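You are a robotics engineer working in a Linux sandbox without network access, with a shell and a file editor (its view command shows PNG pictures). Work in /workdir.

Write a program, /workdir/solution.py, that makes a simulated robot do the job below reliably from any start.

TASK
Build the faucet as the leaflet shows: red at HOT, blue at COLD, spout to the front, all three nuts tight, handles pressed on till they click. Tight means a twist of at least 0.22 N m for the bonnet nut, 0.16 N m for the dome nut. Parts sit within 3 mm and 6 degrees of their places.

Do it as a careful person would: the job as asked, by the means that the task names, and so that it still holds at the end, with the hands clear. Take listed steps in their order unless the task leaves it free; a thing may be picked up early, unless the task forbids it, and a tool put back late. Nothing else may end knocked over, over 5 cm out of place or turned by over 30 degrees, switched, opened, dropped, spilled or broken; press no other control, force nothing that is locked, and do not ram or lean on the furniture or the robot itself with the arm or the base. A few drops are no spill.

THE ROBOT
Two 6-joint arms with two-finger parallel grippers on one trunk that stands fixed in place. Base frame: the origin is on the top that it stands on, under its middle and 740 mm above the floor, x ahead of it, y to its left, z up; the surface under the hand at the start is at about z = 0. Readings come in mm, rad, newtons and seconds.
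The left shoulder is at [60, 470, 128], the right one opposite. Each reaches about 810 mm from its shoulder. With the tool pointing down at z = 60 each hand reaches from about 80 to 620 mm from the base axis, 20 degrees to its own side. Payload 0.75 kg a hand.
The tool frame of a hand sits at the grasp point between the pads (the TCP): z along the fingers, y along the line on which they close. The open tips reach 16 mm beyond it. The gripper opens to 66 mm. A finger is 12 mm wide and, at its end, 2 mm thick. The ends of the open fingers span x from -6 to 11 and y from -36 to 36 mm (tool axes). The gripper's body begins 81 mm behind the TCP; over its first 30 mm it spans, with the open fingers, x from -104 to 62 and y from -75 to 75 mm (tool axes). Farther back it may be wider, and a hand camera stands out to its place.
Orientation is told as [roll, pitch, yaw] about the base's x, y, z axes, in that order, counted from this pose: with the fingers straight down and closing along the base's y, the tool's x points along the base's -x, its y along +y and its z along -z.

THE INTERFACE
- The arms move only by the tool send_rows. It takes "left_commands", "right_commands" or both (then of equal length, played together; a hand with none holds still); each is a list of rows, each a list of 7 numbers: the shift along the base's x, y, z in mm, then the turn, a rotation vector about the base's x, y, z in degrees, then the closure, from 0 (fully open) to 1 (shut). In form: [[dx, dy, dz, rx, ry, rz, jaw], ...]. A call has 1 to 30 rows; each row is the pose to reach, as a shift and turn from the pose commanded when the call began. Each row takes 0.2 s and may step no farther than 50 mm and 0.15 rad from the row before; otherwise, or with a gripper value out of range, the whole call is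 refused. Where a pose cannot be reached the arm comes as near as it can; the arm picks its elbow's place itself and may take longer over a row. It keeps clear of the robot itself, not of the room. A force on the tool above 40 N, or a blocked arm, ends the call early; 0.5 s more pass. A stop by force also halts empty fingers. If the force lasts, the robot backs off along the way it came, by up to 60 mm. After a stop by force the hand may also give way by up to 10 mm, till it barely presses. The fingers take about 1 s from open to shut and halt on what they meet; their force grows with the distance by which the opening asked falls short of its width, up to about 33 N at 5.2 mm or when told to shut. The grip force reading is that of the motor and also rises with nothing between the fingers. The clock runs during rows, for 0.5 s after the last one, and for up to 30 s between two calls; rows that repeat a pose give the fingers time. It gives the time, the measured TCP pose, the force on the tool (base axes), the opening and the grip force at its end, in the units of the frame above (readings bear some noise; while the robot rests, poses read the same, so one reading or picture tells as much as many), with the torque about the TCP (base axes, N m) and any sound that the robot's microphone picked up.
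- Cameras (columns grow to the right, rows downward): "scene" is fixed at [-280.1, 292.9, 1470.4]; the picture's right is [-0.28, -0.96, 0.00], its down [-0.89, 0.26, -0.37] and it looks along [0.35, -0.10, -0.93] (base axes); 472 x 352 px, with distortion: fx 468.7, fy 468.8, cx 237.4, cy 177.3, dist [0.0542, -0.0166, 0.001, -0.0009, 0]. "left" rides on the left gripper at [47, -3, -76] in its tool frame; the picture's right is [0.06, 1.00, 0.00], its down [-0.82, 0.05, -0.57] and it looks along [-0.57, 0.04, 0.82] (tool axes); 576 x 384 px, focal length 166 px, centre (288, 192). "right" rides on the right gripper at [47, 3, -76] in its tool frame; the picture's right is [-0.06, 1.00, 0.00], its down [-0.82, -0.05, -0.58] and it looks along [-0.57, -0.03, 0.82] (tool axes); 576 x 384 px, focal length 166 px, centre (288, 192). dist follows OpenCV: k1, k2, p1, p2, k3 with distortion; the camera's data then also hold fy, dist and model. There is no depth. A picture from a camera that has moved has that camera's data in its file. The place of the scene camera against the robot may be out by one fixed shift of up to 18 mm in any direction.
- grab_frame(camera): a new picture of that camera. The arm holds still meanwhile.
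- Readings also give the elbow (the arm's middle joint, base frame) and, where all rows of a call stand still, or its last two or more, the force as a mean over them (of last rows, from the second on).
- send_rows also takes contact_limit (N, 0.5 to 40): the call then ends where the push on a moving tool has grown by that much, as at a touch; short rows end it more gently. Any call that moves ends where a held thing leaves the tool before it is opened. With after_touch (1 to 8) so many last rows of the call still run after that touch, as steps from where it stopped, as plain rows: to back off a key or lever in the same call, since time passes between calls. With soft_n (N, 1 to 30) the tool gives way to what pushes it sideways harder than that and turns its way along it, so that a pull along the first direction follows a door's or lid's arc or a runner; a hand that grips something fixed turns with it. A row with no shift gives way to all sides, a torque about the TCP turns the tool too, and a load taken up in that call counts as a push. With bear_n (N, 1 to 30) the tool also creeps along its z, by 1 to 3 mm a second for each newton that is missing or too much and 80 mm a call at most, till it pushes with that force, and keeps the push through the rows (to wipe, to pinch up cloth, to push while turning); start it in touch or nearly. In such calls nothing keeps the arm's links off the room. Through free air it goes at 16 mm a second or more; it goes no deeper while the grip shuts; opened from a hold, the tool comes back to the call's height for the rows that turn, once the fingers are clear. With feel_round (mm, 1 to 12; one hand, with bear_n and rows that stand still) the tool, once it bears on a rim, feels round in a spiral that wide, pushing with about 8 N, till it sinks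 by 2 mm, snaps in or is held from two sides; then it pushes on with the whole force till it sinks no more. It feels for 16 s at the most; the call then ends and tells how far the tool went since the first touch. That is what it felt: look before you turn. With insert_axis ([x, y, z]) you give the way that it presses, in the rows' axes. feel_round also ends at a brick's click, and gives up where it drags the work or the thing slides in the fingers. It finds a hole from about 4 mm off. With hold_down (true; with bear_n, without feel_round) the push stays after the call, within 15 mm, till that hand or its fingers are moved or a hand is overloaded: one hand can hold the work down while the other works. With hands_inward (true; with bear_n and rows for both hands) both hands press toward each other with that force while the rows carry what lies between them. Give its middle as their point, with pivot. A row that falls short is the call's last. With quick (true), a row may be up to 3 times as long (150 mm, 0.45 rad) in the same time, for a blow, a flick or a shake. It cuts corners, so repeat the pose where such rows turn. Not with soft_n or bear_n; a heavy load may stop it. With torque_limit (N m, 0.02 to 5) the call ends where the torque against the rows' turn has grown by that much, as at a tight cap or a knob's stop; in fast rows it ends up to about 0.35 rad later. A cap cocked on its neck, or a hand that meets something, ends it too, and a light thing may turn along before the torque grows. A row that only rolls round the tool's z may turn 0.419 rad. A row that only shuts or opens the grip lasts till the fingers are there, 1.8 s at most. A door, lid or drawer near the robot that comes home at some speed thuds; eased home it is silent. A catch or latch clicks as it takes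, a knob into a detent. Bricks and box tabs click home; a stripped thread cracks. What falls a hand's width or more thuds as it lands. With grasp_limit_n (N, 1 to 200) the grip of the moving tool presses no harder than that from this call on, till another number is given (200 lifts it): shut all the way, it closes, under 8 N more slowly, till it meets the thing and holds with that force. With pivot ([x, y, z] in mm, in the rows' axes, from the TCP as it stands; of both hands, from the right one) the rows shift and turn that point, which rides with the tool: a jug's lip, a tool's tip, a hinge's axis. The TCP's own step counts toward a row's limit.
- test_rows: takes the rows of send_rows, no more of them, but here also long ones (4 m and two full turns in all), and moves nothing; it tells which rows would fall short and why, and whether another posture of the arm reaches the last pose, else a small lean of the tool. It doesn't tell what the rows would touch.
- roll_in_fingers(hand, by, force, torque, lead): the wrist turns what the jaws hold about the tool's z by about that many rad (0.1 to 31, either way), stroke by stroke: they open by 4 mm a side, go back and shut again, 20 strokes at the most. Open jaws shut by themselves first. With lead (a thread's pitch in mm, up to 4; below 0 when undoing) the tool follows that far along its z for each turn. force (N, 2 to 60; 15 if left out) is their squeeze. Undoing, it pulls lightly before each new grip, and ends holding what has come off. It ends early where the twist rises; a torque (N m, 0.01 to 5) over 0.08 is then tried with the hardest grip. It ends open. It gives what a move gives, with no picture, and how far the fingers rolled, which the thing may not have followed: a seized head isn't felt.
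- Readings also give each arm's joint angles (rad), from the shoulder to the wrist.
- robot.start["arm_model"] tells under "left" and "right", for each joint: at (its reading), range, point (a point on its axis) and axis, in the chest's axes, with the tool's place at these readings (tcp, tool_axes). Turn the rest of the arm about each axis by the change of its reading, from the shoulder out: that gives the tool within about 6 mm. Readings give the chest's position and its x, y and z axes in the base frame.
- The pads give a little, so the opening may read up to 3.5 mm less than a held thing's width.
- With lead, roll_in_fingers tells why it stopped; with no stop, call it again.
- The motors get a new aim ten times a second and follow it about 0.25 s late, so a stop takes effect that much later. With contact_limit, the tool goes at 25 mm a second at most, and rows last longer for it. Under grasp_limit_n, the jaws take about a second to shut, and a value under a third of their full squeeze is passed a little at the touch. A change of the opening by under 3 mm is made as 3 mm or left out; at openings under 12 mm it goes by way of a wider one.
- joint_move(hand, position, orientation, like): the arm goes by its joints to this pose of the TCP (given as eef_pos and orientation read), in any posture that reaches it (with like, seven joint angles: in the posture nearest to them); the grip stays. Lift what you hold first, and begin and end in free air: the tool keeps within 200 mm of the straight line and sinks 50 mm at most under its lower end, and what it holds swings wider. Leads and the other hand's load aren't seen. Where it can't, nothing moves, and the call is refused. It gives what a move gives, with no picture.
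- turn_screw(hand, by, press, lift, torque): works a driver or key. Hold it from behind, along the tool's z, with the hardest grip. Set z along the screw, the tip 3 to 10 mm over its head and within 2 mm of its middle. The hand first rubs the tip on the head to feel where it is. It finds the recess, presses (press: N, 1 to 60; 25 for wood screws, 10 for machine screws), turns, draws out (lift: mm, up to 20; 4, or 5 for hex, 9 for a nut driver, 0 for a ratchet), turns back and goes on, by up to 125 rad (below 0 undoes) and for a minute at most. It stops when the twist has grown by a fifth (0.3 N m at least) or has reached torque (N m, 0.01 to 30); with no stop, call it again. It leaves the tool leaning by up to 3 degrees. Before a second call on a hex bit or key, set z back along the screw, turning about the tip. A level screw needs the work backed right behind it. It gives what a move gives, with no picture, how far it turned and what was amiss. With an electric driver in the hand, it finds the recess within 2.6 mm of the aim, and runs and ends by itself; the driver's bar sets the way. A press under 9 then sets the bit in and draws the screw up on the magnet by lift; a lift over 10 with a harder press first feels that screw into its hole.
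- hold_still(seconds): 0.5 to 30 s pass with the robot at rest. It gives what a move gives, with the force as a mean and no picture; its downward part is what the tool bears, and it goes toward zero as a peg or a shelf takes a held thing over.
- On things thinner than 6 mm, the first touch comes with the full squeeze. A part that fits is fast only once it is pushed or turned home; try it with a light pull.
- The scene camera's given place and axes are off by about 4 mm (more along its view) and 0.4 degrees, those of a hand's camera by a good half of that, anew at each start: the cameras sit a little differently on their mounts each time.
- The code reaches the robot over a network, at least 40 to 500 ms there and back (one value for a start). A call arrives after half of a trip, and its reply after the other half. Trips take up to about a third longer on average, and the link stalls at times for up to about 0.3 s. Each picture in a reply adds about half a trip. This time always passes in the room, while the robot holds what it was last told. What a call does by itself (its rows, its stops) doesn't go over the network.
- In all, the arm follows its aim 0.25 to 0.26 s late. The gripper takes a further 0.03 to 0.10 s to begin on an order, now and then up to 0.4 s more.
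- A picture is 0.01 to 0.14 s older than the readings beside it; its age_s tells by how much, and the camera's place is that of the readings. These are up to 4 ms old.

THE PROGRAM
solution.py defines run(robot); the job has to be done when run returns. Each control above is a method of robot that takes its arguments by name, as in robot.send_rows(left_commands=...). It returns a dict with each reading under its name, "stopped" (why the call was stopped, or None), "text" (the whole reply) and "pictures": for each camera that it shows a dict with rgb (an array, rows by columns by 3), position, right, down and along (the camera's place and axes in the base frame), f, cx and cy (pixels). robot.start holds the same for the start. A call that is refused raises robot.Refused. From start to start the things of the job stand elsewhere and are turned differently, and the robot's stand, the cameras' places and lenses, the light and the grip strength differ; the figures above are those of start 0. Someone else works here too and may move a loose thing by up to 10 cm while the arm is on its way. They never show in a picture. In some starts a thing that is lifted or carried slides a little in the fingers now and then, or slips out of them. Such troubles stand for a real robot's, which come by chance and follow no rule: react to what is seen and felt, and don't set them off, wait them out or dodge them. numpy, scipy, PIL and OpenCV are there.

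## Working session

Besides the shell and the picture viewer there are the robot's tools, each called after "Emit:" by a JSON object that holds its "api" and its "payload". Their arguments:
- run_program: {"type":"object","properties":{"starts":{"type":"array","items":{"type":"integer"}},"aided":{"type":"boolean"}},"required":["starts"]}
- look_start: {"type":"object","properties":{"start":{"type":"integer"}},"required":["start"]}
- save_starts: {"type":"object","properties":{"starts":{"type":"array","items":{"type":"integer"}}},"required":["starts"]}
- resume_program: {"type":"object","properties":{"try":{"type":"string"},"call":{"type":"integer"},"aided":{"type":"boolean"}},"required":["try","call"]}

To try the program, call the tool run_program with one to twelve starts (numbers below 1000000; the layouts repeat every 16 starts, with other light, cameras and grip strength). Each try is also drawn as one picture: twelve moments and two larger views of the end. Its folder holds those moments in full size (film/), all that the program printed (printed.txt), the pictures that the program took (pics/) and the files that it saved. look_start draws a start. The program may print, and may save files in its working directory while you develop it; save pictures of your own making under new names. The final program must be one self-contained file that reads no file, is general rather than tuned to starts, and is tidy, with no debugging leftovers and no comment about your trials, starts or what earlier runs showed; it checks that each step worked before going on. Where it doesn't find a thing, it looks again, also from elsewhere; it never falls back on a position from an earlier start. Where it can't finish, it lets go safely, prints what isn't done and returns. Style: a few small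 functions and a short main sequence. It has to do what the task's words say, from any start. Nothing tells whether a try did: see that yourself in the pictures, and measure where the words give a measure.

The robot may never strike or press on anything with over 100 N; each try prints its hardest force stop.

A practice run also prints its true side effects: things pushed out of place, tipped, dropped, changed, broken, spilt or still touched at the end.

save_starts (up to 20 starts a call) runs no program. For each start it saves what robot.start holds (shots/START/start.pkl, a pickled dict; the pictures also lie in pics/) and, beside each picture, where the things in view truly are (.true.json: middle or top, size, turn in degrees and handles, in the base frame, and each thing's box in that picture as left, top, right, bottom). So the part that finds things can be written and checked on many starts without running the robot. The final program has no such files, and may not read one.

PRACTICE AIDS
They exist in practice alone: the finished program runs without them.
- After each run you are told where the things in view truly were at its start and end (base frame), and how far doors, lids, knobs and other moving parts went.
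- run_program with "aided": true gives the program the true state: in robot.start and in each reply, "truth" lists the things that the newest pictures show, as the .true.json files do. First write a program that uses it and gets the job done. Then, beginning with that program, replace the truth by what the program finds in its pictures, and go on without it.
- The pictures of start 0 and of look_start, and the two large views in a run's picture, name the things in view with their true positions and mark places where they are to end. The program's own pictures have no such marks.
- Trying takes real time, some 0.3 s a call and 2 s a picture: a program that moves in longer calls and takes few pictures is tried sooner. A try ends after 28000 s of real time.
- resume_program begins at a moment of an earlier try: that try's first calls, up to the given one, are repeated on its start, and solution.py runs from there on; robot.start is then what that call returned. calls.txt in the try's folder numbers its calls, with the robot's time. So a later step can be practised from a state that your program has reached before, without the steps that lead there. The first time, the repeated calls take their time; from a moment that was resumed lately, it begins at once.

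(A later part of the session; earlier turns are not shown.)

```bash
cd /workdir && cat build.sh final.sh && wc -l src/* && grep -n "within_limits\|past_limits" src/*
```

```text
#!/bin/bash
# ./build.sh [extra files]: lib.py = sources, solution.py = sources + extras
cd /workdir; cat src/*.py > lib.py; cat lib.py "$@" > solution.py
#!/bin/bash
# builds the tidy solution.py (no dev lines)
cd /workdir; cat src/*.py | sed '/#dev$/d' | python3 -c "import sys; print(sys.stdin.read().rstrip())" > solution.py
   138 src/a_geometry.py
   194 src/b_arm.py
    95 src/c0_view.py
   138 src/c1_shapes.py
    64 src/c2_models.py
   121 src/c4_fit.py
   178 src/c5_find.py
   105 src/c6_calib.py
   164 src/c7_world.py
    60 src/c8_astray.py
    41 src/d_tour.py
   345 src/e_plan.py
   177 src/f_watch.py
   369 src/g_hands.py
   150 src/h_job.py
  2339 total
src/a_geometry.py:134:def past_limits(q):
src/b_arm.py:140:        if max(map(past_limits, path)) > max(past_limits(self.planned), 0) + 0.05:
src/e_plan.py:29:    return q if within_limits(q) and q[2] > STRETCHED else None
src/g_hands.py:279:    free &= within_limits(np.r_[q[:5], 0]) and q[2] > STRETCHED
```

```bash
cd /workdir && cat src/a_geometry.py src/b_arm.py
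```

```text
"""Builds the kitchen faucet of the leaflet with two arms and their hand cameras.

The hands look over the table, calibrate themselves on those pictures and find the things by fitting models to them.
Each part is then picked, put on, screwed or pressed home and checked, in the leaflet's order: see run() at the end.

Lengths are in mm, angles in rad, poses are 4 x 4 matrices in the robot's base frame.
"""
import copy
import itertools
from collections import Counter
from contextlib import suppress
from dataclasses import dataclass
from functools import cached_property, lru_cache, partial

import cv2
import numpy as np
from scipy.optimize import least_squares
from scipy.spatial import KDTree
from scipy.spatial.transform import Rotation

UP = np.array([0.0, 0.0, 1.0])
DOWN = np.diag([-1.0, 1.0, -1.0])


class Trouble(Exception):
    """A step did not work as planned."""


class Lost(Exception):
    """The job cannot go on."""


def must(stop):
    if stop:
        raise Trouble(stop)


# ---------------------------------------------------------------- geometry

def frame(at=(0, 0, 0), axes=None):
    pose = np.eye(4)
    pose[:3, 3] = at
    if axes is not None:
        pose[:3, :3] = axes
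    return pose


def turn(vector):
    return cv2.Rodrigues(np.array(vector, float))[0]


def turn_vector(axes):
    return Rotation.from_matrix(axes).as_rotvec()


def turn_y(angle):
    c, s = np.cos(angle), np.sin(angle)
    return np.array([[c, 0, s], [0, 1, 0], [-s, 0, c]])


def turn_z(angle):
    c, s = np.cos(angle), np.sin(angle)
    return np.array([[c, -s, 0], [s, c, 0], [0, 0, 1]])


def mean_frame(poses):
    poses = np.array(poses)
    return frame(poses[:, :3, 3].mean(0), Rotation.from_matrix(poses[:, :3, :3]).mean().as_matrix())


def apply(pose, points):
    return np.asarray(points, float) @ pose[:3, :3].T + pose[:3, 3]


def shifted(pose, by):
    return frame(by) @ pose


def unit(v):
    return v / np.maximum(np.linalg.norm(v, axis=-1, keepdims=True), 1e-9)


def wrap(angle, period=2 * np.pi):
    return (angle + period / 2) % period - period / 2


def heading(v):
    return np.arctan2(v[1], v[0])


def plane_grid(origin, across, up, width, height):
    columns, rows = np.meshgrid(np.arange(width), np.arange(height))
    return np.array(origin) + columns[..., None] * np.array(across) + rows[..., None] * np.array(up)


def hand_pose(at, roll, pitch, yaw):
    """Tool pose from angles in degrees, counted from fingers straight down."""
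    return frame(at, Rotation.from_euler("xyz", [roll, pitch, yaw], degrees=True).as_matrix() @ DOWN)


# -------------------------------------------------------------- kinematics

SHOULDERS = {"left": np.array([60.0, 470.0, 128.0]), "right": np.array([60.0, -470.0, 128.0])}
UPPER_ARM = np.array([59.55, 0.0, 300.0])
FOREARM, HAND_LENGTH = 300.0, 199.75
JOINT_LOW = np.array([-2.9, -1.7, 0.3, -2.9, 0.2, -2.95])
JOINT_HIGH = np.array([2.9, 1.17, 3.02, 2.9, 2.12, 2.95])
STRETCHED = 0.5


def elbow_at(side, q):
    return SHOULDERS[side] + turn_z(q[0]) @ turn_y(q[1]) @ UPPER_ARM


def forward(side, q):
    axes = turn_z(q[0]) @ turn_y(q[1] + q[2])
    wrist = elbow_at(side, q) + FOREARM * axes[:, 2]
    axes = axes @ turn_z(q[3]) @ turn_y(q[4]) @ turn_z(q[5])
    return frame(wrist + HAND_LENGTH * axes[:, 2], axes)


def inverse(side, pose):
    """Joint angles for a tool pose, elbow up; a pose out of reach gives the stretched arm."""
    wrist = pose[:3, 3] - HAND_LENGTH * pose[:3, 2] - SHOULDERS[side]
    upper, bend = np.linalg.norm(UPPER_ARM), np.arctan2(UPPER_ARM[0], UPPER_ARM[2])
    span = min(np.linalg.norm(wrist), upper + FOREARM - 1e-6)
    inner = np.arccos((upper ** 2 + span ** 2 - FOREARM ** 2) / (2 * upper * span))
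    knee = np.arccos((upper ** 2 + FOREARM ** 2 - span ** 2) / (2 * upper * FOREARM))
    q = [heading(wrist), np.arctan2(np.hypot(*wrist[:2]), wrist[2]) - inner - bend, np.pi - knee + bend]
    rest = (turn_z(q[0]) @ turn_y(q[1] + q[2])).T @ pose[:3, :3]
    return np.array(q + [heading(rest[:, 2]), np.arccos(np.clip(rest[2, 2], -1, 1)), np.arctan2(rest[2, 1], -rest[2, 0])])


def past_limits(q):
    """By how much a posture goes beyond the range of a joint; below zero where it does not."""
    return np.maximum(JOINT_LOW - q, q - JOINT_HIGH).max()


# --------------------------------------------------------------------- arm

OPEN = 66.0
FRICTION = np.array([2.5, 11.0, 5.0, 2.5, 2.8, 3.0]) * 1e-3
DEADBAND = np.array([1.2, 2.5, 2.0, 3.0, 3.0, 5.0]) * 1e-3


def droop(q):
    """How far the joints hang from their orders under the arm's weight."""
    return np.array([0.0, 2 + 20 * np.sin(q[1]), 1.5, 0.0, 9.5, 0.0]) * 1e-3


class Arm:
    """One arm, moved in true poses: it allows for its joints' zero errors, sag and friction."""

    def __init__(self, robot, side):
        self.robot, self.side, self.reply = robot, side, robot.start
        self.errors = np.zeros(12)
        self.mount = np.linalg.inv(self.read_pose()) @ camera_frame(robot.start["pictures"][side])
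        self.sag, self.friction = np.array([0, 0.005, 0, 0, 0, 0]), FRICTION.copy()
        self.closure, self.clicked, self.setbacks = 0.0, False, []
        self.table_tint = self.white = self.wall = None
        self.resume_from_here()
        self.order = inverse(side, frame(self.reading("eef_pos"), DOWN))

    def reading(self, name):
        return self.reply[f"{self.side}_{name}"]

    def read_pose(self):
        return hand_pose(self.reading("eef_pos"), *np.degrees(self.reading("orientation")))

    def true_mount(self):
        return frame(self.errors[6:9]) @ self.mount @ frame(axes=turn(self.errors[9:]))

    @property
    def gap(self):
        return self.reading("finger_gap")

    @property
    def shut(self):
        return self.closure == 1

    @property
    def joints(self):
        return self.measured + self.errors[:6]

    @property
    def pose(self):
        return forward(self.side, self.joints)

    @property
    def planned(self):
        return self.aim + self.errors[:6]

    @property
    def goal(self):
        return forward(self.side, self.planned)

    @property
    def lag(self):
        """How far the tool stands above where it was sent."""
        return self.pose[2, 3] - self.goal[2, 3]

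    @property
    def twist(self):
        return abs(self.reading("ft_torque")[2])

    @property
    def push(self):
        return self.reading("contact_force")[2]

    def look(self):
        view = View(self, self.robot.grab_frame(camera=self.side)["pictures"][self.side])
        self.measured = view.joints
        self.robot.seen(view)  #dev
        return view

    def resume_from_here(self):
        self.measured = self.aim = inverse(self.side, self.read_pose())
        self.order, self.way = self.measured - droop(self.measured), np.zeros(6)

    def send(self, orders, **options):
        """Plays joint orders as rows. Returns why the robot stopped, or None."""
        start = forward(self.side, self.order)
        poses = [forward(self.side, order) for order in orders]
        rows = [[*(pose[:3, 3] - start[:3, 3]), *np.degrees(turn_vector(pose[:3, :3] @ start[:3, :3].T)), self.closure]
                for pose in poses]
        try:
            self.reply = self.robot.send_rows(**{f"{self.side}_commands": rows}, **options)
        except self.robot.Refused as refusal:
            self.aim = self.measured
            return f"the move was refused: {refusal}"
        self.order, self.measured = orders[-1], inverse(self.side, self.read_pose())
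        self.clicked |= any(sound in str(self.reply.get("heard")) for sound in ("click", "snap"))
        stop = self.reply["stopped"] or next((key for key in self.reply if "out of reach" in key), None)
        if stop:
            self.resume_from_here()
        return stop

    def follow(self, path, rest=1, firm=True, **options):
        """Runs through true joint vectors. A firm arm leads each moving joint by its friction."""
        orders, reached = [self.order], self.measured
        for q in path:
            self.aim = q - self.errors[:6]
            moving = (np.abs(self.aim - reached) > DEADBAND) | (not firm)
            self.way = np.where(moving, np.sign(self.aim - reached) * firm, self.way)
            reached = np.where(moving, self.aim, reached)
            order = np.where(moving, self.aim - droop(q) - self.sag + self.way * self.friction, orders[-1])
            count = int(rows_between(forward(self.side, orders[-1]), forward(self.side, order)) / 1.35) + 1
            orders += list(np.linspace(orders[-1], order, count + 1)[1:])
        orders = orders[1:] + orders[-1:] * rest
        while orders:
            start, count = forward(self.side, self.order), 1
            while count < min(30, len(orders)) and angle_between(forward(self.side, orders[count]), start) < 2.9:
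                count += 1
            stop = self.send(orders[:count], **options)
            if stop:
                return stop
            orders = orders[count:]
        return None

    def swing(self, q):
        """Goes to a posture through free air by turning all joints evenly, starting afresh after a stop."""
        for _ in range(4):
            stop = self.follow(joint_path(self.side, self.planned, q), rest=2) or self.check_step()
            if not stop:
                break
        return stop

    def check_step(self, tolerance=16.0):
        """In free air, takes up the orders anew if the tool rests far from where it was sent. Tells if so."""
        if np.linalg.norm((self.pose - self.goal)[:3, 3]) < tolerance:
            return None
        self.resume_from_here()
        return "the arm is out of step with its orders"

    def slide(self, pose, step=25.0, **options):
        """Goes to a pose along a straight line, unless that leaves the joints' ranges or swings the elbow against the wall."""
        path = straight_path(self.side, self.goal, pose, step)
        if max(map(past_limits, path)) > max(past_limits(self.planned), 0) + 0.05:
            return "the pose is out of reach"
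        room = self.wall.distance(np.array([elbow_at(self.side, q) for q in (self.planned, *path)]))
        if room.min() < min(room[0] - 2, 55):
            return "the elbow would touch the wall"
        return self.follow(path, **options)

    def roll(self, angle, step=0.13, **options):
        """Turns the last joint alone."""
        start = self.planned
        rolls = np.linspace(start[5], angle, int(abs(angle - start[5]) / step) + 2)[1:]
        return self.follow([np.r_[start[:5], roll] for roll in rolls], **options)

    def learn(self):
        """Takes the joints' present lag, in free air, as a lesson on their sag and friction."""
        surprise = (self.measured - self.order - droop(self.measured) - self.sag + self.way * self.friction) * np.abs(self.way)
        self.sag = np.clip(self.sag + 0.4 * surprise, -0.035, 0.035)
        self.friction = np.clip(self.friction - 0.12 * surprise * self.way, 0.5 * FRICTION, 2 * FRICTION)

    def settle(self, tolerance=0.9, rounds=5):
        """Nudges the joints until the tool rests where it was sent."""
        for _ in range(rounds):
            must(self.check_step(24))
            self.learn()
            miss = self.goal[:3, 3] - self.pose[:3, 3]
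            if np.linalg.norm(miss * [1, 1, 0.4]) < tolerance:
                break
            self.follow([self.planned])

    def set_gap(self, gap):
        self.closure = float(np.clip(1 - gap / OPEN, 0, 1))
        return self.send([self.order] * 2)


def angle_between(a, b):
    return np.linalg.norm(turn_vector(a[:3, :3] @ b[:3, :3].T))


def rows_between(a, b):
    return max(np.linalg.norm(a[:3, 3] - b[:3, 3]) / 35, angle_between(a, b) / 0.105)


def joint_path(side, start, end):
    """Postures from start to end, close enough together to be rows."""
    poses = [forward(side, q) for q in np.linspace(start, end, 9)]
    return list(np.linspace(start, end, int(8 * max(map(rows_between, poses, poses[1:]))) + 2)[1:])


def straight_path(side, start, end, step):
    shift, spin = end[:3, 3] - start[:3, 3], turn_vector(end[:3, :3] @ start[:3, :3].T)
    count = int(max(np.linalg.norm(shift) / step, np.linalg.norm(spin) / 0.1)) + 1
    return [inverse(side, frame(start[:3, 3] + t * shift, turn(t * spin) @ start[:3, :3]))
            for t in np.arange(1, count + 1) / count]
```

```bash
cd /workdir && cat src/e_plan.py
```

```text
# ---------------------------------------------------------------- planning

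TIP = 17.0
TIGHT = 15.0  # the least cost of a pose in which the hand may graze something
YAWS = np.radians(range(0, 360, 15))
# Cross-sections of a finger: tool z, back and front x, inner and outer distance from its pad.
FINGER_LEVELS = np.array([(-70, -22, 24, 5, 42), (-45, -28, 28, 4, 24), (-20, -19, 18, 1, 19),
                          (0, -8, 14, 0, 9), (TIP, -3, 8, 0, 2)])
HAND_BOXES = [((-20, 20), (-75, 75), (-98, -75)), ((30, 62), (-9, 9), (-90, -72)), ((-120, -35), (-22, 22), (-135, -95))]


@lru_cache(64)
def hand_points(gap):
    """Points on the hand, in its tool frame, each with the room that it needs."""
    rows = []
    for z in (TIP, 12, 6, 0, -8, -16, -25, -35, -45, -57, -70):
        back, front, inner, outer = (np.interp(z, FINGER_LEVELS[:, 0], column) for column in FINGER_LEVELS[:, 1:].T)
        rows += [(x, sign * (gap / 2 + out), z, 1 + (TIP - z) / 15)
                 for x in (back, (back + front) / 2, front) for out in (inner, outer) for sign in (-1, 1)]
    for xs, ys, zs in HAND_BOXES:
        xs, ys = (np.linspace(low, high, int((high - low) / 20) + 2) for low, high in (xs, ys))
        rows += [(x, y, z, 8) for x in xs for y in ys for z in zs]
    return np.array(rows + [(0, 0, z, 48) for z in (-135, -170, -HAND_LENGTH)])


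def posture(side, pose):
    """The joint angles for a tool pose, or None where the arm cannot take it."""
    q = inverse(side, pose)
    return q if within_limits(q) and q[2] > STRETCHED else None


def room_around(world, side, postures, gap, held=None):
    """For each posture, the room that is left at each point of the arm and of what it holds."""
    hand = hand_points(round(gap))
    if held:
        skin = apply(held.pose, held.shape.points[::len(held.shape.points) // 80])
        hand = np.vstack([hand, np.column_stack([skin, np.ones(len(skin))])])
    tools = np.array([forward(side, q) for q in postures])
    elbows = np.array([elbow_at(side, q) for q in postures])[:, None]
    wrists = (tools[:, :3, 3] - HAND_LENGTH * tools[:, :3, 2])[:, None]
    points = np.concatenate([hand[:, :3] @ np.swapaxes(tools[:, :3, :3], 1, 2) + tools[:, None, :3, 3],
                             elbows + np.linspace(0, 0.85, 6)[:, None] * (wrists - elbows),
                             elbows + np.array([[0.15], [0.3], [0.45]]) * (SHOULDERS[side] - elbows)], axis=1)
    room = np.minimum(world.depth(points), points[..., 2]) - np.r_[hand[:, 3], 61, 52, 45, 45, 45, 45, 61, 58, 55]
    return np.hstack([room, room_at_shoulder(side, tools)])


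def room_at_shoulder(side, tools):
    """How far the fingers' roots stay outside the space that an arm keeps free round its own foot."""
    roots = np.array([apply(tool, [(0, 31, -43), (0, -31, -43)]) for tool in tools]) - SHOULDERS[side] * [1, 1, 0]
    return np.hypot(np.maximum(np.hypot(roots[..., 0], roots[..., 1]) - 76, 0), np.maximum(roots[..., 2] - 75, 0)) - 76


def tilt(axis):
    """The angle between a direction and the upright."""
    return np.arccos(np.clip(axis[2], -1, 1))


def mishap_cost(arm, pose):
    """How much a tool pose resembles those in which the arm has had a mishap."""
    return sum(max(6 - 8 * angle_between(pose, other) - 0.04 * np.linalg.norm((pose - other)[:3, 3]), 0)
               for other in arm.setbacks)


def awkwardness(world, arm, routes, gap):
    """For each list of tool poses, how tight, far out and slanted it is; infinite where it cannot be done."""
    costs = np.full(len(routes), np.inf)
    postures = [[posture(arm.side, pose) for pose in route] for route in routes]
    able = [k for k, route in enumerate(postures) if all(q is not None for q in route)]
    if able:
        postures = np.array([postures[k] for k in able])
        room = room_around(world, arm.side, postures.reshape(-1, 6), gap).reshape(len(able), -1)
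        stretch = np.maximum(1 - postures[..., 2].min(1), 0) ** 2
        slant = np.array([tilt(-routes[k][0][:3, 2]) for k in able])
        costs[able] = np.sqrt(np.exp(-np.maximum(room, 0) / 3).sum(1)) + 8 * stretch + 4 * slant + 3 * slant ** 2
        costs[able] += [mishap_cost(arm, routes[k][0]) for k in able]
        costs[able] += 10 * np.maximum(0.2 - np.minimum(postures - JOINT_LOW, JOINT_HIGH - postures).min((1, 2)), 0)
        costs[able] += np.select([room.min(1) > 0, room.min(1) > -2.5], [0, TIGHT - 6 * room.min(1)], np.inf)
    return costs


def easiest(world, routes, gap, drawbacks=0):
    """The arm and the route, of those given, that need the least effort."""
    options = [(cost + 0.12 * np.abs(inverse(arm.side, route[0]) - arm.planned).sum(), arm, route) for arm in world.arms
               for cost, route in zip(awkwardness(world, arm, routes, gap) + drawbacks, routes)]
    cost, arm, route = min(options, key=lambda option: option[0])
    if cost == np.inf:
        raise Trouble("no hand can get there")
    return arm, route


def fingertips_at(point, yaw):
    """The upright tool pose that has the middle of its fingertips at a point."""
    return frame(point, turn_z(yaw) @ DOWN) @ frame((-2.5, 0, -TIP))


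def backed(pose, by):
    """The tool pose drawn back along its fingers."""
    return pose @ frame(-by * UP)


@dataclass
class Kind:
    """How a kind of part is recognised, gripped and put on."""
    least_merit: float  # what its edges and paints must reach in a picture
    pinch: tuple        # the point of it that goes between the pads
    width: float        # its width there
    clear: float        # its foot's height on the base: free of all that stands up,
    entry: float        # where the close fit begins,
    caught: float       # where it can no longer fall off,
    home: float         # and in its place
    top: tuple          # the height of its top and the opening with which the fingertips press there
    turns: int = 24     # in how many turns about its axis it is right
    torque: float = 0.0
    slack: float = 6.0  # by how much wider the fingers may find it


KINDS = {
    "cartridge": Kind(0.12, (0, 0, 27), 16, 75, 75, 67, 60, (49, 1)),
    "bonnet nut": Kind(0.33, (0, 0, 9), 34, 109, 85, 74, 66, (16, 22), torque=0.32),
    "bell cover": Kind(0.34, (0, 0, 13), 46, 109, 74, 65, 60, (28, 25)),
    "bearing ring": Kind(0.5, (0, 0, 2), 39, 126, 115, 80, 66, (4, 29)),
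    "spout": Kind(0.3, (72, 0, 34), 16, 126, 115, 101, 70, (43, 28), 1),
    "dome nut": Kind(0.36, (0, 0, 8.5), 39, 126, 126, 124, 113.5, (22, 1), torque=0.26),
    "handle": Kind(0.25, (0, 0, 20), 30, 109, 109, 100, 92, (26, 5), 4, slack=18),
}


def kind_of(name):
    return KINDS[name.removeprefix("hot ").removeprefix("cold ")]


def upside_down(part):
    return part.axis[2] < -0.7 and part.name != "spout"


def pinching(part, pitch):
    """The tool pose, in a round part's frame, that takes it across its x axis with the fingers pitched from its top."""
    pinch = np.array(kind_of(part.name).pinch)
    past = 10.5 - pinch[2] if upside_down(part) else 14 if "handle" in part.name else 5
    return frame(pinch, turn_y(pitch) @ DOWN) @ frame((-2 * ("handle" in part.name), 0, past - TIP))


def spout_grasps():
    """Grasps on the pipe. Those from which the camera looks along it, and so cannot place the hub, are less good."""
    for roll, pitch, flip, reach in itertools.product(range(-165, 181, 15), (-25, 0, 25), (0, np.pi), (TIP, 9)):
        axes = turn(np.radians(roll) * PIPE) @ turn_y(np.radians(pitch)) @ turn_z(flip) @ DOWN
        tool = frame(KINDS["spout"].pinch, axes) @ frame((reach - TIP) * UP)
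        aslant = np.arccos(abs(unit(apply(tool, (47, 0, -76)) - 21 * UP) @ unit(KINDS["spout"].pinch - 21 * UP)))
        yield [tool], (TIP - reach) / 10 + 20 * max(0.5 - aslant, 0)


def grasps(part):
    """Tool poses in the part's frame, in groups that differ only by the part's symmetry, each with its drawback."""
    if part.name == "spout":
        return list(spout_grasps())
    turns = kind_of(part.name).turns
    first = np.pi / 4 if turns == 4 else heading(part.pose[2, :2]) if abs(part.axis[2]) < 0.97 else 0
    spins = first + np.arange(turns) * 2 * np.pi / turns
    return [([frame(-lower * UP, turn_z(spin)) @ pinching(part, np.radians(pitch)) for spin in spins], lower / 10)
            for pitch in range(0, 360, 15) for lower in ((0, 19) if "cartridge" in part.name else (0,))]


@dataclass
class Grip:
    arm: Arm
    group: int
    tool: np.ndarray
    opening: float
    cost: float


def off_the_floor(world, tools, opening):
    """The tool poses, each raised a little where its fingertips would come too near what the part lies on."""
    tips = np.array([apply(tool, hand_points(round(opening))[:24, :3]) for tool in tools]).reshape(-1, 24, 3)
    slabs = [world.board.distance(tips), world.base.distance(tips), tips[..., 2]]
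    heights = np.min(slabs, axis=0).min(1)
    return [shifted(tool, np.clip(max(min(3.5 - height, 4), 1.5 - height), 0, 7) * UP) for tool, height in zip(tools, heights)]


def grips(world, part, lift=45.0):
    """The best grip on a part for each arm and each group of grasps that has one."""
    kind, found = kind_of(part.name), {}

    def cost_of(*key):
        return found[key].cost if key in found else np.inf

    options = [(number, part.pose @ grasp, drawback) for number, (group, drawback) in enumerate(grasps(part)) for grasp in group]
    options = [(number, tool, drawback) for number, tool, drawback in options
               if tool[2, 2] < -0.3 and (abs(tool[2, 1]) < 0.3 or part.name == "spout")]
    for arm, margin in itertools.product(world.arms, (24, 16, 10, 6)):
        opening = min(kind.width + margin + 5 * upside_down(part), OPEN)
        untried = [(number, tool, drawback) for number, tool, drawback in options
                   if cost_of(arm, number) > TIGHT and posture(arm.side, tool) is not None]
        tools = off_the_floor(world, [tool for _, tool, _ in untried], opening)
        routes = [[tool, backed(tool, 20), backed(tool, 50), shifted(tool, lift * UP)] for tool in tools]
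        for (number, _, drawback), tool, cost in zip(untried, tools, awkwardness(world, arm, routes, opening)):
            nip = max(4 - world.fittings.distance(apply(tool, hand_points(kind.width)[:12, :3])).min(), 0)
            grip = Grip(arm, number, tool, opening, cost + drawback + 2 * nip + 20 / margin)
            if grip.cost < cost_of(arm, number):
                found[arm, number] = grip
    return found


@dataclass
class Move:
    """One carrying of a part: the grip at its start, the part at its end and the grip there."""
    take: Grip
    goal: Thing
    put: Grip
    dip: float = 0.0

    @property
    def aim(self):
        """The goal, tipped down about the pinch: the spout swivels up from there to its post's middle as it meets the rim."""
        return self.goal.moved(self.goal.pose @ frame((self.dip * kind_of(self.goal.name).pinch[2], 0, 0), turn_y(-self.dip)))

    @property
    def cost(self):
        return self.take.cost + self.put.cost


def best_move(taking, goal, putting):
    moves = [Move(taking[key], goal, putting[key]) for key in taking if key in putting]
    return min(moves, key=lambda move: move.cost, default=None)


def free_places(world, part):
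    """The part as it could be set down on open stretches of the table, upright or lying as it does now."""
    spots = plane_grid([140, -120, 5], [0, 20, 0], [20, 0, 0], 27, 18).reshape(-1, 3)
    merit = np.minimum(world.depth(spots), 65) - 0.05 * np.linalg.norm(spots - [250, 0, 0], axis=1)
    lying, standing = part.pose[:3, :3], [np.eye(3)]
    if part.name == "spout":
        lying = swivel(np.copysign(1, lying[2, 1]) * lying[:, 1], UP) @ lying
        standing = [turn_z(yaw) @ turn_y(np.radians(SPOUT_NOD)) for yaw in YAWS[::3]]
    attitudes = [turn_z(yaw) @ lying for yaw in YAWS[::3] if part.axis[2] < 0.9] + standing
    for _ in range(8):
        spot = spots[merit.argmax()]
        merit[np.linalg.norm(spots - spot, axis=1) < 70] = -np.inf
        for axes in attitudes:
            at = (spot - axes @ kind_of(part.name).pinch) * [1, 1, 0] - (part.shape.points @ axes[2]).min() * UP
            if world.depth(apply(frame(at, axes), part.shape.points[::9])).min() > 12:
                yield part.moved(frame(at, axes))


def plan_move(world, part, goal):
    """The next move that brings a part to its goal on the base: straight there, or by way of a better place."""
    kind, rest = kind_of(part.name), world.without(part)
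    caught = goal.moved(shifted(goal.pose, (kind.caught - kind.home) * UP))
    taking = grips(world, part)
    putting = {key: grip for key, grip in grips(rest.holding(caught), caught, kind.clear - kind.caught + 12).items()
               if apply(np.linalg.inv(grip.tool), caught.at)[0] < 20}
    for grip in putting.values():
        grip.cost += 40 * grip.tool[2, 1] ** 2  # between pads that are not side by side, a part swivels askew
    direct = best_move(taking, goal, putting)
    options = [(direct.cost, direct)] if direct else []
    if not direct or direct.cost > 10:
        for place in free_places(rest, part):
            there = grips(rest.holding(place), place)
            first, second = best_move(taking, place, there), best_move(there, goal, putting)
            if first and second:
                options.append((first.cost + second.cost - 3, first))
    return min(options, key=lambda option: option[0], default=(np.inf, None))[1]


def way_out(world, part, take):
    """The move that sets a gripped part down on an open stretch of the table, or else where it was."""
    moves = [best_move({(take.arm, take.group): take}, place, grips(world.holding(place), place))
             for place in free_places(world, part)]
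    return min(filter(None, moves), key=lambda move: move.cost, default=Move(take, part, take))


def plan_hand_over(world, part):
    """The move that offers an upside-down part to the other hand, top first, and that hand's grip on it."""
    options = []
    for take in sorted(grips(world, part).values(), key=lambda grip: grip.cost)[:4]:
        taker, grasp = world.other_than(take.arm), np.linalg.inv(part.pose) @ take.tool
        opening = min(kind_of(part.name).width + 24, OPEN)
        for x, spin, quarter in itertools.product((260, 340, 420), YAWS[::2], (0, np.pi)):
            place = part.moved(frame((x, 0, 260), swivel(UP, SHOULDERS[taker.side] * [0, 1, 0]) @ turn_z(spin)))
            tools = place.pose @ grasp, place.pose @ frame(axes=turn_z(heading(grasp[:, 1]) + quarter)) @ pinching(place, 0)
            put, receive = (Grip(arm, 0, tool, opening, awkwardness(world, arm, [[tool, backed(tool, 55)]], opening)[0])
                            for arm, tool in zip((take.arm, taker), tools))
            options.append((take.cost + put.cost + receive.cost, Move(take, place, put), receive))
    cost, move, receive = min(options, key=lambda option: option[0], default=(np.inf, None, None))
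    return (move, receive) if cost < np.inf else (None, None)


def above(side, pose, height):
    """The posture at a height over a pose, drawn in as far as the arm needs."""
    pose = shifted(pose, max(height - pose[2, 3], 0) * UP)
    wrist = pose[:3, 3] - HAND_LENGTH * pose[:3, 2] - SHOULDERS[side]
    farthest = np.sqrt(max(597 ** 2 - wrist[2] ** 2, 1))
    return inverse(side, shifted(pose, min(farthest / np.hypot(*wrist[:2]) - 1, 0) * wrist * [1, 1, 0]))


def plan_path(world, arm, pose, held=None):
    """Postures that lead to a pose clear of all things, as low as that allows."""
    start, end, best = arm.planned, inverse(arm.side, pose), (-np.inf, None)
    middle = inverse(arm.side, PARKED[arm.side])
    for via, height in itertools.product(([], [np.r_[(start[0] + end[0]) / 2, middle[1:5], (start[5] + end[5]) / 2]]),
                                         (0, 110, 150, 190, 240, 300)):
        stops = [start, above(arm.side, arm.goal, height), *via, above(arm.side, pose, height), end]
        if all(np.all((q > JOINT_LOW - 0.1) & (q < JOINT_HIGH + 0.1)) for q in stops[1:]):
            legs = [joint_path(arm.side, a, b) + [b] for a, b in zip(stops, stops[1:]) if np.abs(b - a).max() > 1e-3]
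            path = [q for leg in legs for q in leg] or [end]
            checked = [start, *(q for a, b in zip([start] + path, path) for q in ((a + b) / 2, b))]
            room = room_around(world, arm.side, checked, max(arm.gap, OPEN * (1 - arm.closure)), held).min(1)
            places = np.array([forward(arm.side, q)[:3, 3] for q in checked])
            wanted = np.min([room[k] - 1 + 0.2 * np.linalg.norm(places - places[k], axis=1) for k in (0, -1)], axis=0)
            spare = (room - np.minimum(wanted, 18)).min()
            if spare >= 0:
                return path
            if room.min() >= min(0, room[0] - 1, room[-1] - 1):
                best = max(best, (spare, path), key=lambda pair: pair[0])
    if best[1] is None:
        raise Trouble("the arm's way is blocked")
    return best[1]


def let_down(world, arm, path, held):
    """A path for carrying: slower, and let down to just over what lies under it, so that a part that slips does not fall far."""
    path = np.array([arm.planned, *path])
    tools = np.array([forward(arm.side, q) for q in path])
    lows = tools[:, 2, 3].copy()
    for k in range(1, len(path) - 1):
        for sink in np.arange(apply(tools[k] @ held.pose, held.shape.points)[:, 2].min() - 32, 0, -12)[::-1]:
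            q = posture(arm.side, shifted(tools[k], -sink * UP))
            if q is None or np.abs(q - path[k]).max() > 1.5 or room_around(world, arm.side, [q], arm.gap, held).min() < 14:
                break
            lows[k] = tools[k, 2, 3] - sink
    ways = np.cumsum([0] + [np.linalg.norm((a - b)[:2, 3]) + 120 * angle_between(a, b) for a, b in zip(tools, tools[1:])])
    heights = (lows - 1.2 * np.maximum(np.abs(ways - ways[:, None]) - 35, 0)).max(1)
    low_path, last = [], tools[0]
    for q, tool, height in list(zip(path, tools, heights))[1:]:
        if height < tool[2, 3]:
            tool = shifted(tool, (height - tool[2, 3]) * UP)
            q = inverse(arm.side, tool)
        if rows_between(last, tool) > 0.01:
            count = int(np.linalg.norm((tool - last)[:3, 3]) / 26) + 2
            low_path += list(np.linspace([path[0], *low_path][-1], q, count)[1:])
            last = tool
    return low_path + [path[-1]]
```

```bash
cd /workdir && cat src/f_watch.py src/h_job.py
```

```text
# -------------------------------------------------------- moving and looking

def go(world, arm, pose, held=None):
    path = plan_path(world, arm, pose, held)
    arm.sag = np.clip(arm.sag, -0.015, 0.015)  # a larger sag holds only for the posture in which it was learnt
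    must(arm.follow(let_down(world, arm, path, held) if held else path) or arm.check_step())


def park(world, arm):
    if np.abs(arm.goal - PARKED[arm.side]).max() > 0.5:
        go(world, arm, PARKED[arm.side])


def travel(world, arm, pose, held=None):
    """Takes one hand to a pose, with the other one out of its way unless that offers a part."""
    other = world.other_than(arm)
    if not other.shut:
        park(world, other)
    go(world, arm, pose, held)


def is_sure(part):
    return part.merit > kind_of(part.name).least_merit


def look_from(world, point, back, height, earlier=()):
    """Takes a view of a point from a free place above it and to one side, away from earlier views."""
    poses = [frame(point, turn_z(yaw) @ DOWN @ turn_y(pitch)) @ frame((back, 0, -height))
             for yaw in YAWS for pitch in (0, -0.35)]
    eyes = [apply(pose, world.arms[0].mount[:3, 3]) for pose in poses]
    hidden = np.array([world.depth(np.linspace(eye, point, 12)[:-4]).min() < 3 for eye in eyes])
    known = np.array([sum(max(1 - np.linalg.norm(eye - view.eye) / 150, 0) for view in earlier) for eye in eyes])
    arm, (pose,) = easiest(world, [[pose] for pose in poses], OPEN, hidden + 2 * known)
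    arm.closure = 0.0
    travel(world, arm, pose)
    return arm.look()


def add_parts(world, candidates, count=1):
    """Enters so many of the candidates as are sure and not the same. Returns them."""
    found = []
    for part in filter(is_sure, candidates):
        if len(found) < count and all(np.linalg.norm(part.middle - other.middle) > 25 for other in found):
            found.append(part)
    world.loose += found
    trace("found", candidates, found)  #dev
    return found


def look_round(world, name, point, reach, leaning=False):
    """Looks from several sides for a part near a point, if asked also for a leaning one. Returns whether it is there."""
    views = []
    with suppress(Trouble):
        for _ in range(3):
            views.append(look_from(world, point * [1, 1, 0], 20, 170, views))
            if len(views) > 1 and add_parts(world, world.candidates(name, views, point, reach)):
                return True
    return leaning and len(views) > 1 and bool(add_parts(world, leaning_candidates(world, name, views, point, reach)))


def take_stock(world, views):
    """Finds all loose parts anew in views of the whole table."""
    for part in list(world.loose):
        world.forget(part)
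    for name in filter(world.missing, LOOKS):
        add_parts(world, world.candidates(name, views), world.missing(name))
    level_map.cache_clear()


def search(world, name):
    """Looks for a part: round where it was last known, then all over the table, then closely there and at what resembles it."""
    places = [(world.last_seen[name], 110)] if name in world.last_seen else []
    if any(look_round(world, name, point, 170) for point, _ in places):
        return
    views = []
    for arm in world.arms:
        arm.closure = 0.0
        for stop in TOURS[arm.side]:
            travel(world, arm, hand_pose(*stop))
            views.append(arm.look())
    take_stock(world, views)
    if world.missing(name):
        places += [(guess.middle, 50) for guess in world.candidates(name, views)[:4]]
        if not any(look_round(world, name, point, reach, leaning=True) for point, reach in places):
            raise Lost(f"the {name} is nowhere to be seen")


def see_loose(world, part, views):
    """The part as fitted to near views of it."""
    others, spout = world.things, part.name == "spout"
    leaning = spout or abs(part.axis[2]) < 0.99
    spin = leaning or kind_of(part.name).turns < 24
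    if part.at[2] > 200:
        starts = [part.moved(part.pose @ frame((x, y, 0))) for x in (-6, 0, 6) for y in (-6, 0, 6)]
        return best_rated([fit(start, views, [3, 3, 3, 0.02, 0.02, 0.02], others) for start in starts], views, others)
    starts = [part, likeliest(part.name, spread_out(part.pose, 4, 2, (-3, 0, 3) if spin else (0,)), views, 400)]
    starts += [part.moved(part.pose @ frame((x, 0, 0))) for x in (-5, 5) if spout]
    return fit_resting(starts, views, [3, 3, 1, 0, 0, 0.06 * spin], others, leaning)


def see_held(world, view, held):
    """Refits a held part's pose in the tool's frame to a view. It counts as shifted between the pads only if that is plain."""
    pinch, spout = frame((0, 0, TIP - 5)), held.name == "spout"

    def best_fit(starts, roll, lean):
        poses = [view.tool @ pinch @ frame(z * UP, turn_y(angle)) @ np.linalg.inv(pinch) @ held.pose @ frame(slide * PIPE)
                 for slide, z, angle in starts]
        spread = [1.5, 0.2, 1.5, roll if spout else 0.003, lean, 0.02]
        fits = [fit(held.moved(pose), [view], spread, world.things, view.tool @ pinch) for pose in poses]
        return best_rated(fits, [view], world.things)

    straight = best_fit([(0, 0, 0), (0, 4, 0)], 0.01, 0.03 if spout else 0.004)
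    slid = best_fit([*itertools.product((0,), (0, 4), (-0.3, -0.1, 0.1, 0.3)), *[(-6, 0, 0), (6, 0, 0)] * spout], 0.08, 0.06)
    best = slid if slid.score[0] > straight.score[0] + 0.035 else straight
    trace("held", view, best)  #dev
    held.pose = np.linalg.inv(view.tool) @ best.pose


def watch_base(world, view, *held):
    """Refits the base to a view. A poor fit is undone; with much of the base in sight, it means that the base has been moved."""
    ends, start = [(-SEAT_SPACING, 0, 0), (SEAT_SPACING, 0, 0)], world.base.pose
    others = [*world.without(world.base).things, *held]
    for _ in range(4):
        before = apply(world.base.pose, ends)
        world.place_base(fit(world.base, [view], [3, 3, 1.5, 0, 0, 0.02], others, reaches=(5, 3, 2, 1.2, 0.8)))
        if np.abs(apply(world.base.pose, ends) - before)[:, :2].max() < 1.5:
            break
    world.base.score = rate(world.base, [view], others)
    trace("base", view, world.base)  #dev
    if world.base.score[0] < 0.48:
        world.place_base(world.base.moved(start))
        if len(visible_edges(world.base, view, others)[0]) > 250:
            world.base_astray = True
            raise Trouble("the base is no longer where it was")


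def find_base_again(world):
    views = []
    for _ in range(3):
        views.append(look_from(world, world.base.at, 40, 240, views))
    start = shifted(world.base.pose, -world.base.at[2] * UP)
    world.place_base(find_large("base", spread_out(start, 110, 10, range(-30, 31, 6)), views))
    world.base_astray = False


def hidden_edges(part, view, others):
    """How clearly a view shows the edges that the part would hide if it were there, from 0 to 1."""
    strengths = [np.full(12, 0.5)]
    for thing in others:
        points, directions = visible_edges(thing, view, [other for other in others if other is not thing])
        hidden = ~in_sight(view, apply(thing.pose, points), [part])
        if hidden.any():
            strengths.append(edge_clearness(view, thing.pose, points[hidden], directions[hidden]))
    return np.concatenate(strengths).mean()


def inspect(world, part):
    """Looks from the side at a part's place on the base. Returns the part as seen there."""
    kind, others, views = kind_of(part.name), world.without(part).things, []
    for _ in range(3):
        view = look_from(world, part.at + 15 * UP, 50, 75, views)
        watch_base(world, view)
        starts = [shifted(part.pose, lift * UP) for lift in np.arange(0, kind.entry - kind.home + 4, 4)]
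        spread = [0.5, 0.5, 2, 0.02, 0.02, 0.1 * (kind.turns < 24)]
        fits = [fit(part.moved(start), [view], spread, others, frame(start[:3, 3])) for start in starts]
        seen = best_rated(fits, [view], others)
        trace("inspect", view, seen)  #dev
        if np.prod(seen.score) > 0.55:
            return seen
        if part.name != "bearing ring" and seen.score[0] > hidden_edges(seen, view, others) + 0.08:
            return seen
        views.append(view)
    world.mounted.remove(part)
    world.last_seen[part.name] = part.at
    raise Trouble("it is not on its place")


# ------------------------------------------------------------------ the job

STEPS = [("hot cartridge", -SEAT_SPACING), ("cold cartridge", SEAT_SPACING),
         ("bonnet nut", -SEAT_SPACING), ("bonnet nut", SEAT_SPACING),
         ("bell cover", -SEAT_SPACING), ("bell cover", SEAT_SPACING),
         ("bearing ring", 0), ("spout", 0), ("dome nut", 0),
         ("hot handle", -SEAT_SPACING), ("cold handle", SEAT_SPACING)]
COUNTS = Counter(name for name, _ in STEPS)


def survey(arms, rise):
    """Looks over the table with both hands, calibrates them on what they see, and finds the things."""
    must(arms[1].swing(inverse("right", PARKED["right"])))
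    views = tour(arms[0], rise) + tour(arms[1], rise)
    matches = shared_rays(views)
    calibrate(arms, views, matches)
    large = [thing.moved(shifted(thing.pose, -thing.at[2] * UP)) for thing in (find_base(views), find_board(views))]
    world = World(arms, views, *calibrate(arms, views, matches, large, ((0.003, 4), (0.002, 2), (0.002, 1))))
    trace("base score", rate(world.base, views), rate(world.board, views))  #dev
    if rate(world.base, views)[0] < 0.45:
        raise Trouble("the base is not in sight")
    take_stock(world, views)
    trace("survey", world)  #dev
    return world


def get_bearings(arms):
    for rise in (0, 25, -15):
        try:
            return survey(arms, rise)
        except Trouble as trouble:
            print(f"Looking again: {trouble}")
    raise Lost("the faucet base was not found")


def place_of(world, name, x):
    """A part as it is to sit on the base, facing the front."""
    return Thing(name, world.base.pose @ frame((x, 0, kind_of(name).home), turn_z(-np.pi / 2)))


def make_room(world):
    """Slides the base a little by its post if the spout would otherwise touch something."""
    for _ in range(2):
        spout, rest = place_of(world, "spout", 0), world.without(world.base, *world.mounted)
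        pipe = apply(spout.pose, spout.shape.points[::5])
        block = apply(world.base.pose, world.base.shape.solids[0].outline(8)[0]) - 12 * UP
        if rest.depth(pipe).min() > 6:
            return
        shifts = [far * out for far in (10, 18, 26, 34) for out in circle(24)]
        shift = max(shifts, key=lambda shift: min(rest.depth(pipe + shift).min(), 18) + min(rest.depth(block + shift).min(), 6)
                    - 0.1 * np.linalg.norm(shift))
        tools = [fingertips_at(world.base.at + 72 * UP, yaw) for yaw in YAWS]
        moved = drag(world, [tool for tool in tools if abs(tool[:3, 1] @ unit(shift)) > 0.8], 50, frame(shift))
        world.place_base(world.base.moved(shifted(world.base.pose, moved)))
        for _ in range(2):
            watch_base(world, look_from(world, world.base.at + 60 * UP, 40, 130))


def straighten(world, part, aside=0.0):
    """Swivels the spout or a handle on its post until it faces the front, or so far aside. Returns it as seen then."""
    at, spins = ((110, 0, 44), (0, 180)) if part.name == "spout" else ((0, 0, 8), (45, 135, 225, 315))
    for _ in range(7):
        seen = inspect(world, part)
        start = frame(part.at, turn_z(heading(seen.pose[:3, 0])))
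        miss = aside - heading(place_of(world, part.name, 0).pose[:3, :3].T @ start[:3, 0])
        if abs(miss) < np.radians(2.8):
            return seen
        end = start @ frame(axes=turn_z(np.clip(miss, -0.3, 0.3)))
        tools = [start @ frame(at, turn_y(pitch)) @ fingertips_at((0, 0, 0), np.radians(spin))
                 for spin in spins for pitch in (0, -0.35, 0.35)]
        drag(world.without(part), tools, 44, end @ np.linalg.inv(start))
        part.pose = end
    raise Trouble("it does not swivel to where it should")


def seat(world, part):
    """Screws or presses a part home, and sees or hears that it is."""
    kind = kind_of(part.name)
    fast = not kind.torque and part.name != "spout"
    for attempt in range(4):
        lift = (straighten if fast and kind.turns < 24 else inspect)(world, part).at[2] - part.at[2]
        if "handle" in part.name:
            if any(arm.clicked for arm in world.arms) or press(world, part, lift, 40):
                return
        elif fast and lift < 2.6 + 0.5 * attempt:
            return
        elif kind.torque:
            fast = tighten(world, part, lift)
        else:
            press(world, part, lift, 14)
            fast = True
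    raise Lost(f"the {part.name} does not go home")


def open_hands(world):
    for arm in world.arms:
        if arm.shut:
            with suppress(Trouble):
                let_go(arm, min(arm.gap + 12, OPEN))


def install(world, name, x):
    """Does one step of the leaflet, and tries again after a mishap."""
    part = None
    for arm in world.arms:
        arm.clicked = False
    for _ in range(8):
        try:
            if world.base_astray:
                find_base_again(world)
            if name == "bearing ring":
                make_room(world)
            for _ in range(4):
                if part not in world.mounted:
                    part = place_of(world, name, x)
                    bring(world, part)
            if part not in world.mounted:
                raise Trouble("it cannot be brought to the base")
            return seat(world, part)
        except Trouble as trouble:
            print(f"Mishap with the {name}: {trouble}")
            trace("mishap", name, trouble)  #dev
            for arm in world.arms:
                arm.setbacks.append(arm.goal)
            open_hands(world)
    raise Lost(f"the {name} could not be fitted")


def withdraw(world):
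    open_hands(world)
    for arm in world.arms:
        try:
            park(world, arm)
        except Trouble as trouble:
            print(f"The {arm.side} hand stays where it is: {trouble}")


def run(robot):
    world, to_do = None, list(STEPS)
    try:
        world = get_bearings([Arm(robot, "left"), Arm(robot, "right")])
        for name, x in STEPS:
            install(world, name, x)
            to_do.pop(0)
        straighten(world, next(part for part in world.mounted if part.name == "spout"))
        print("The faucet is built.")
    except (Trouble, Lost, robot.Refused) as trouble:
        print(f"Stopped: {trouble}. Not done: {', '.join(name for name, _ in to_do) or 'turning the spout to the front'}.")
    if world:
        withdraw(world)
```

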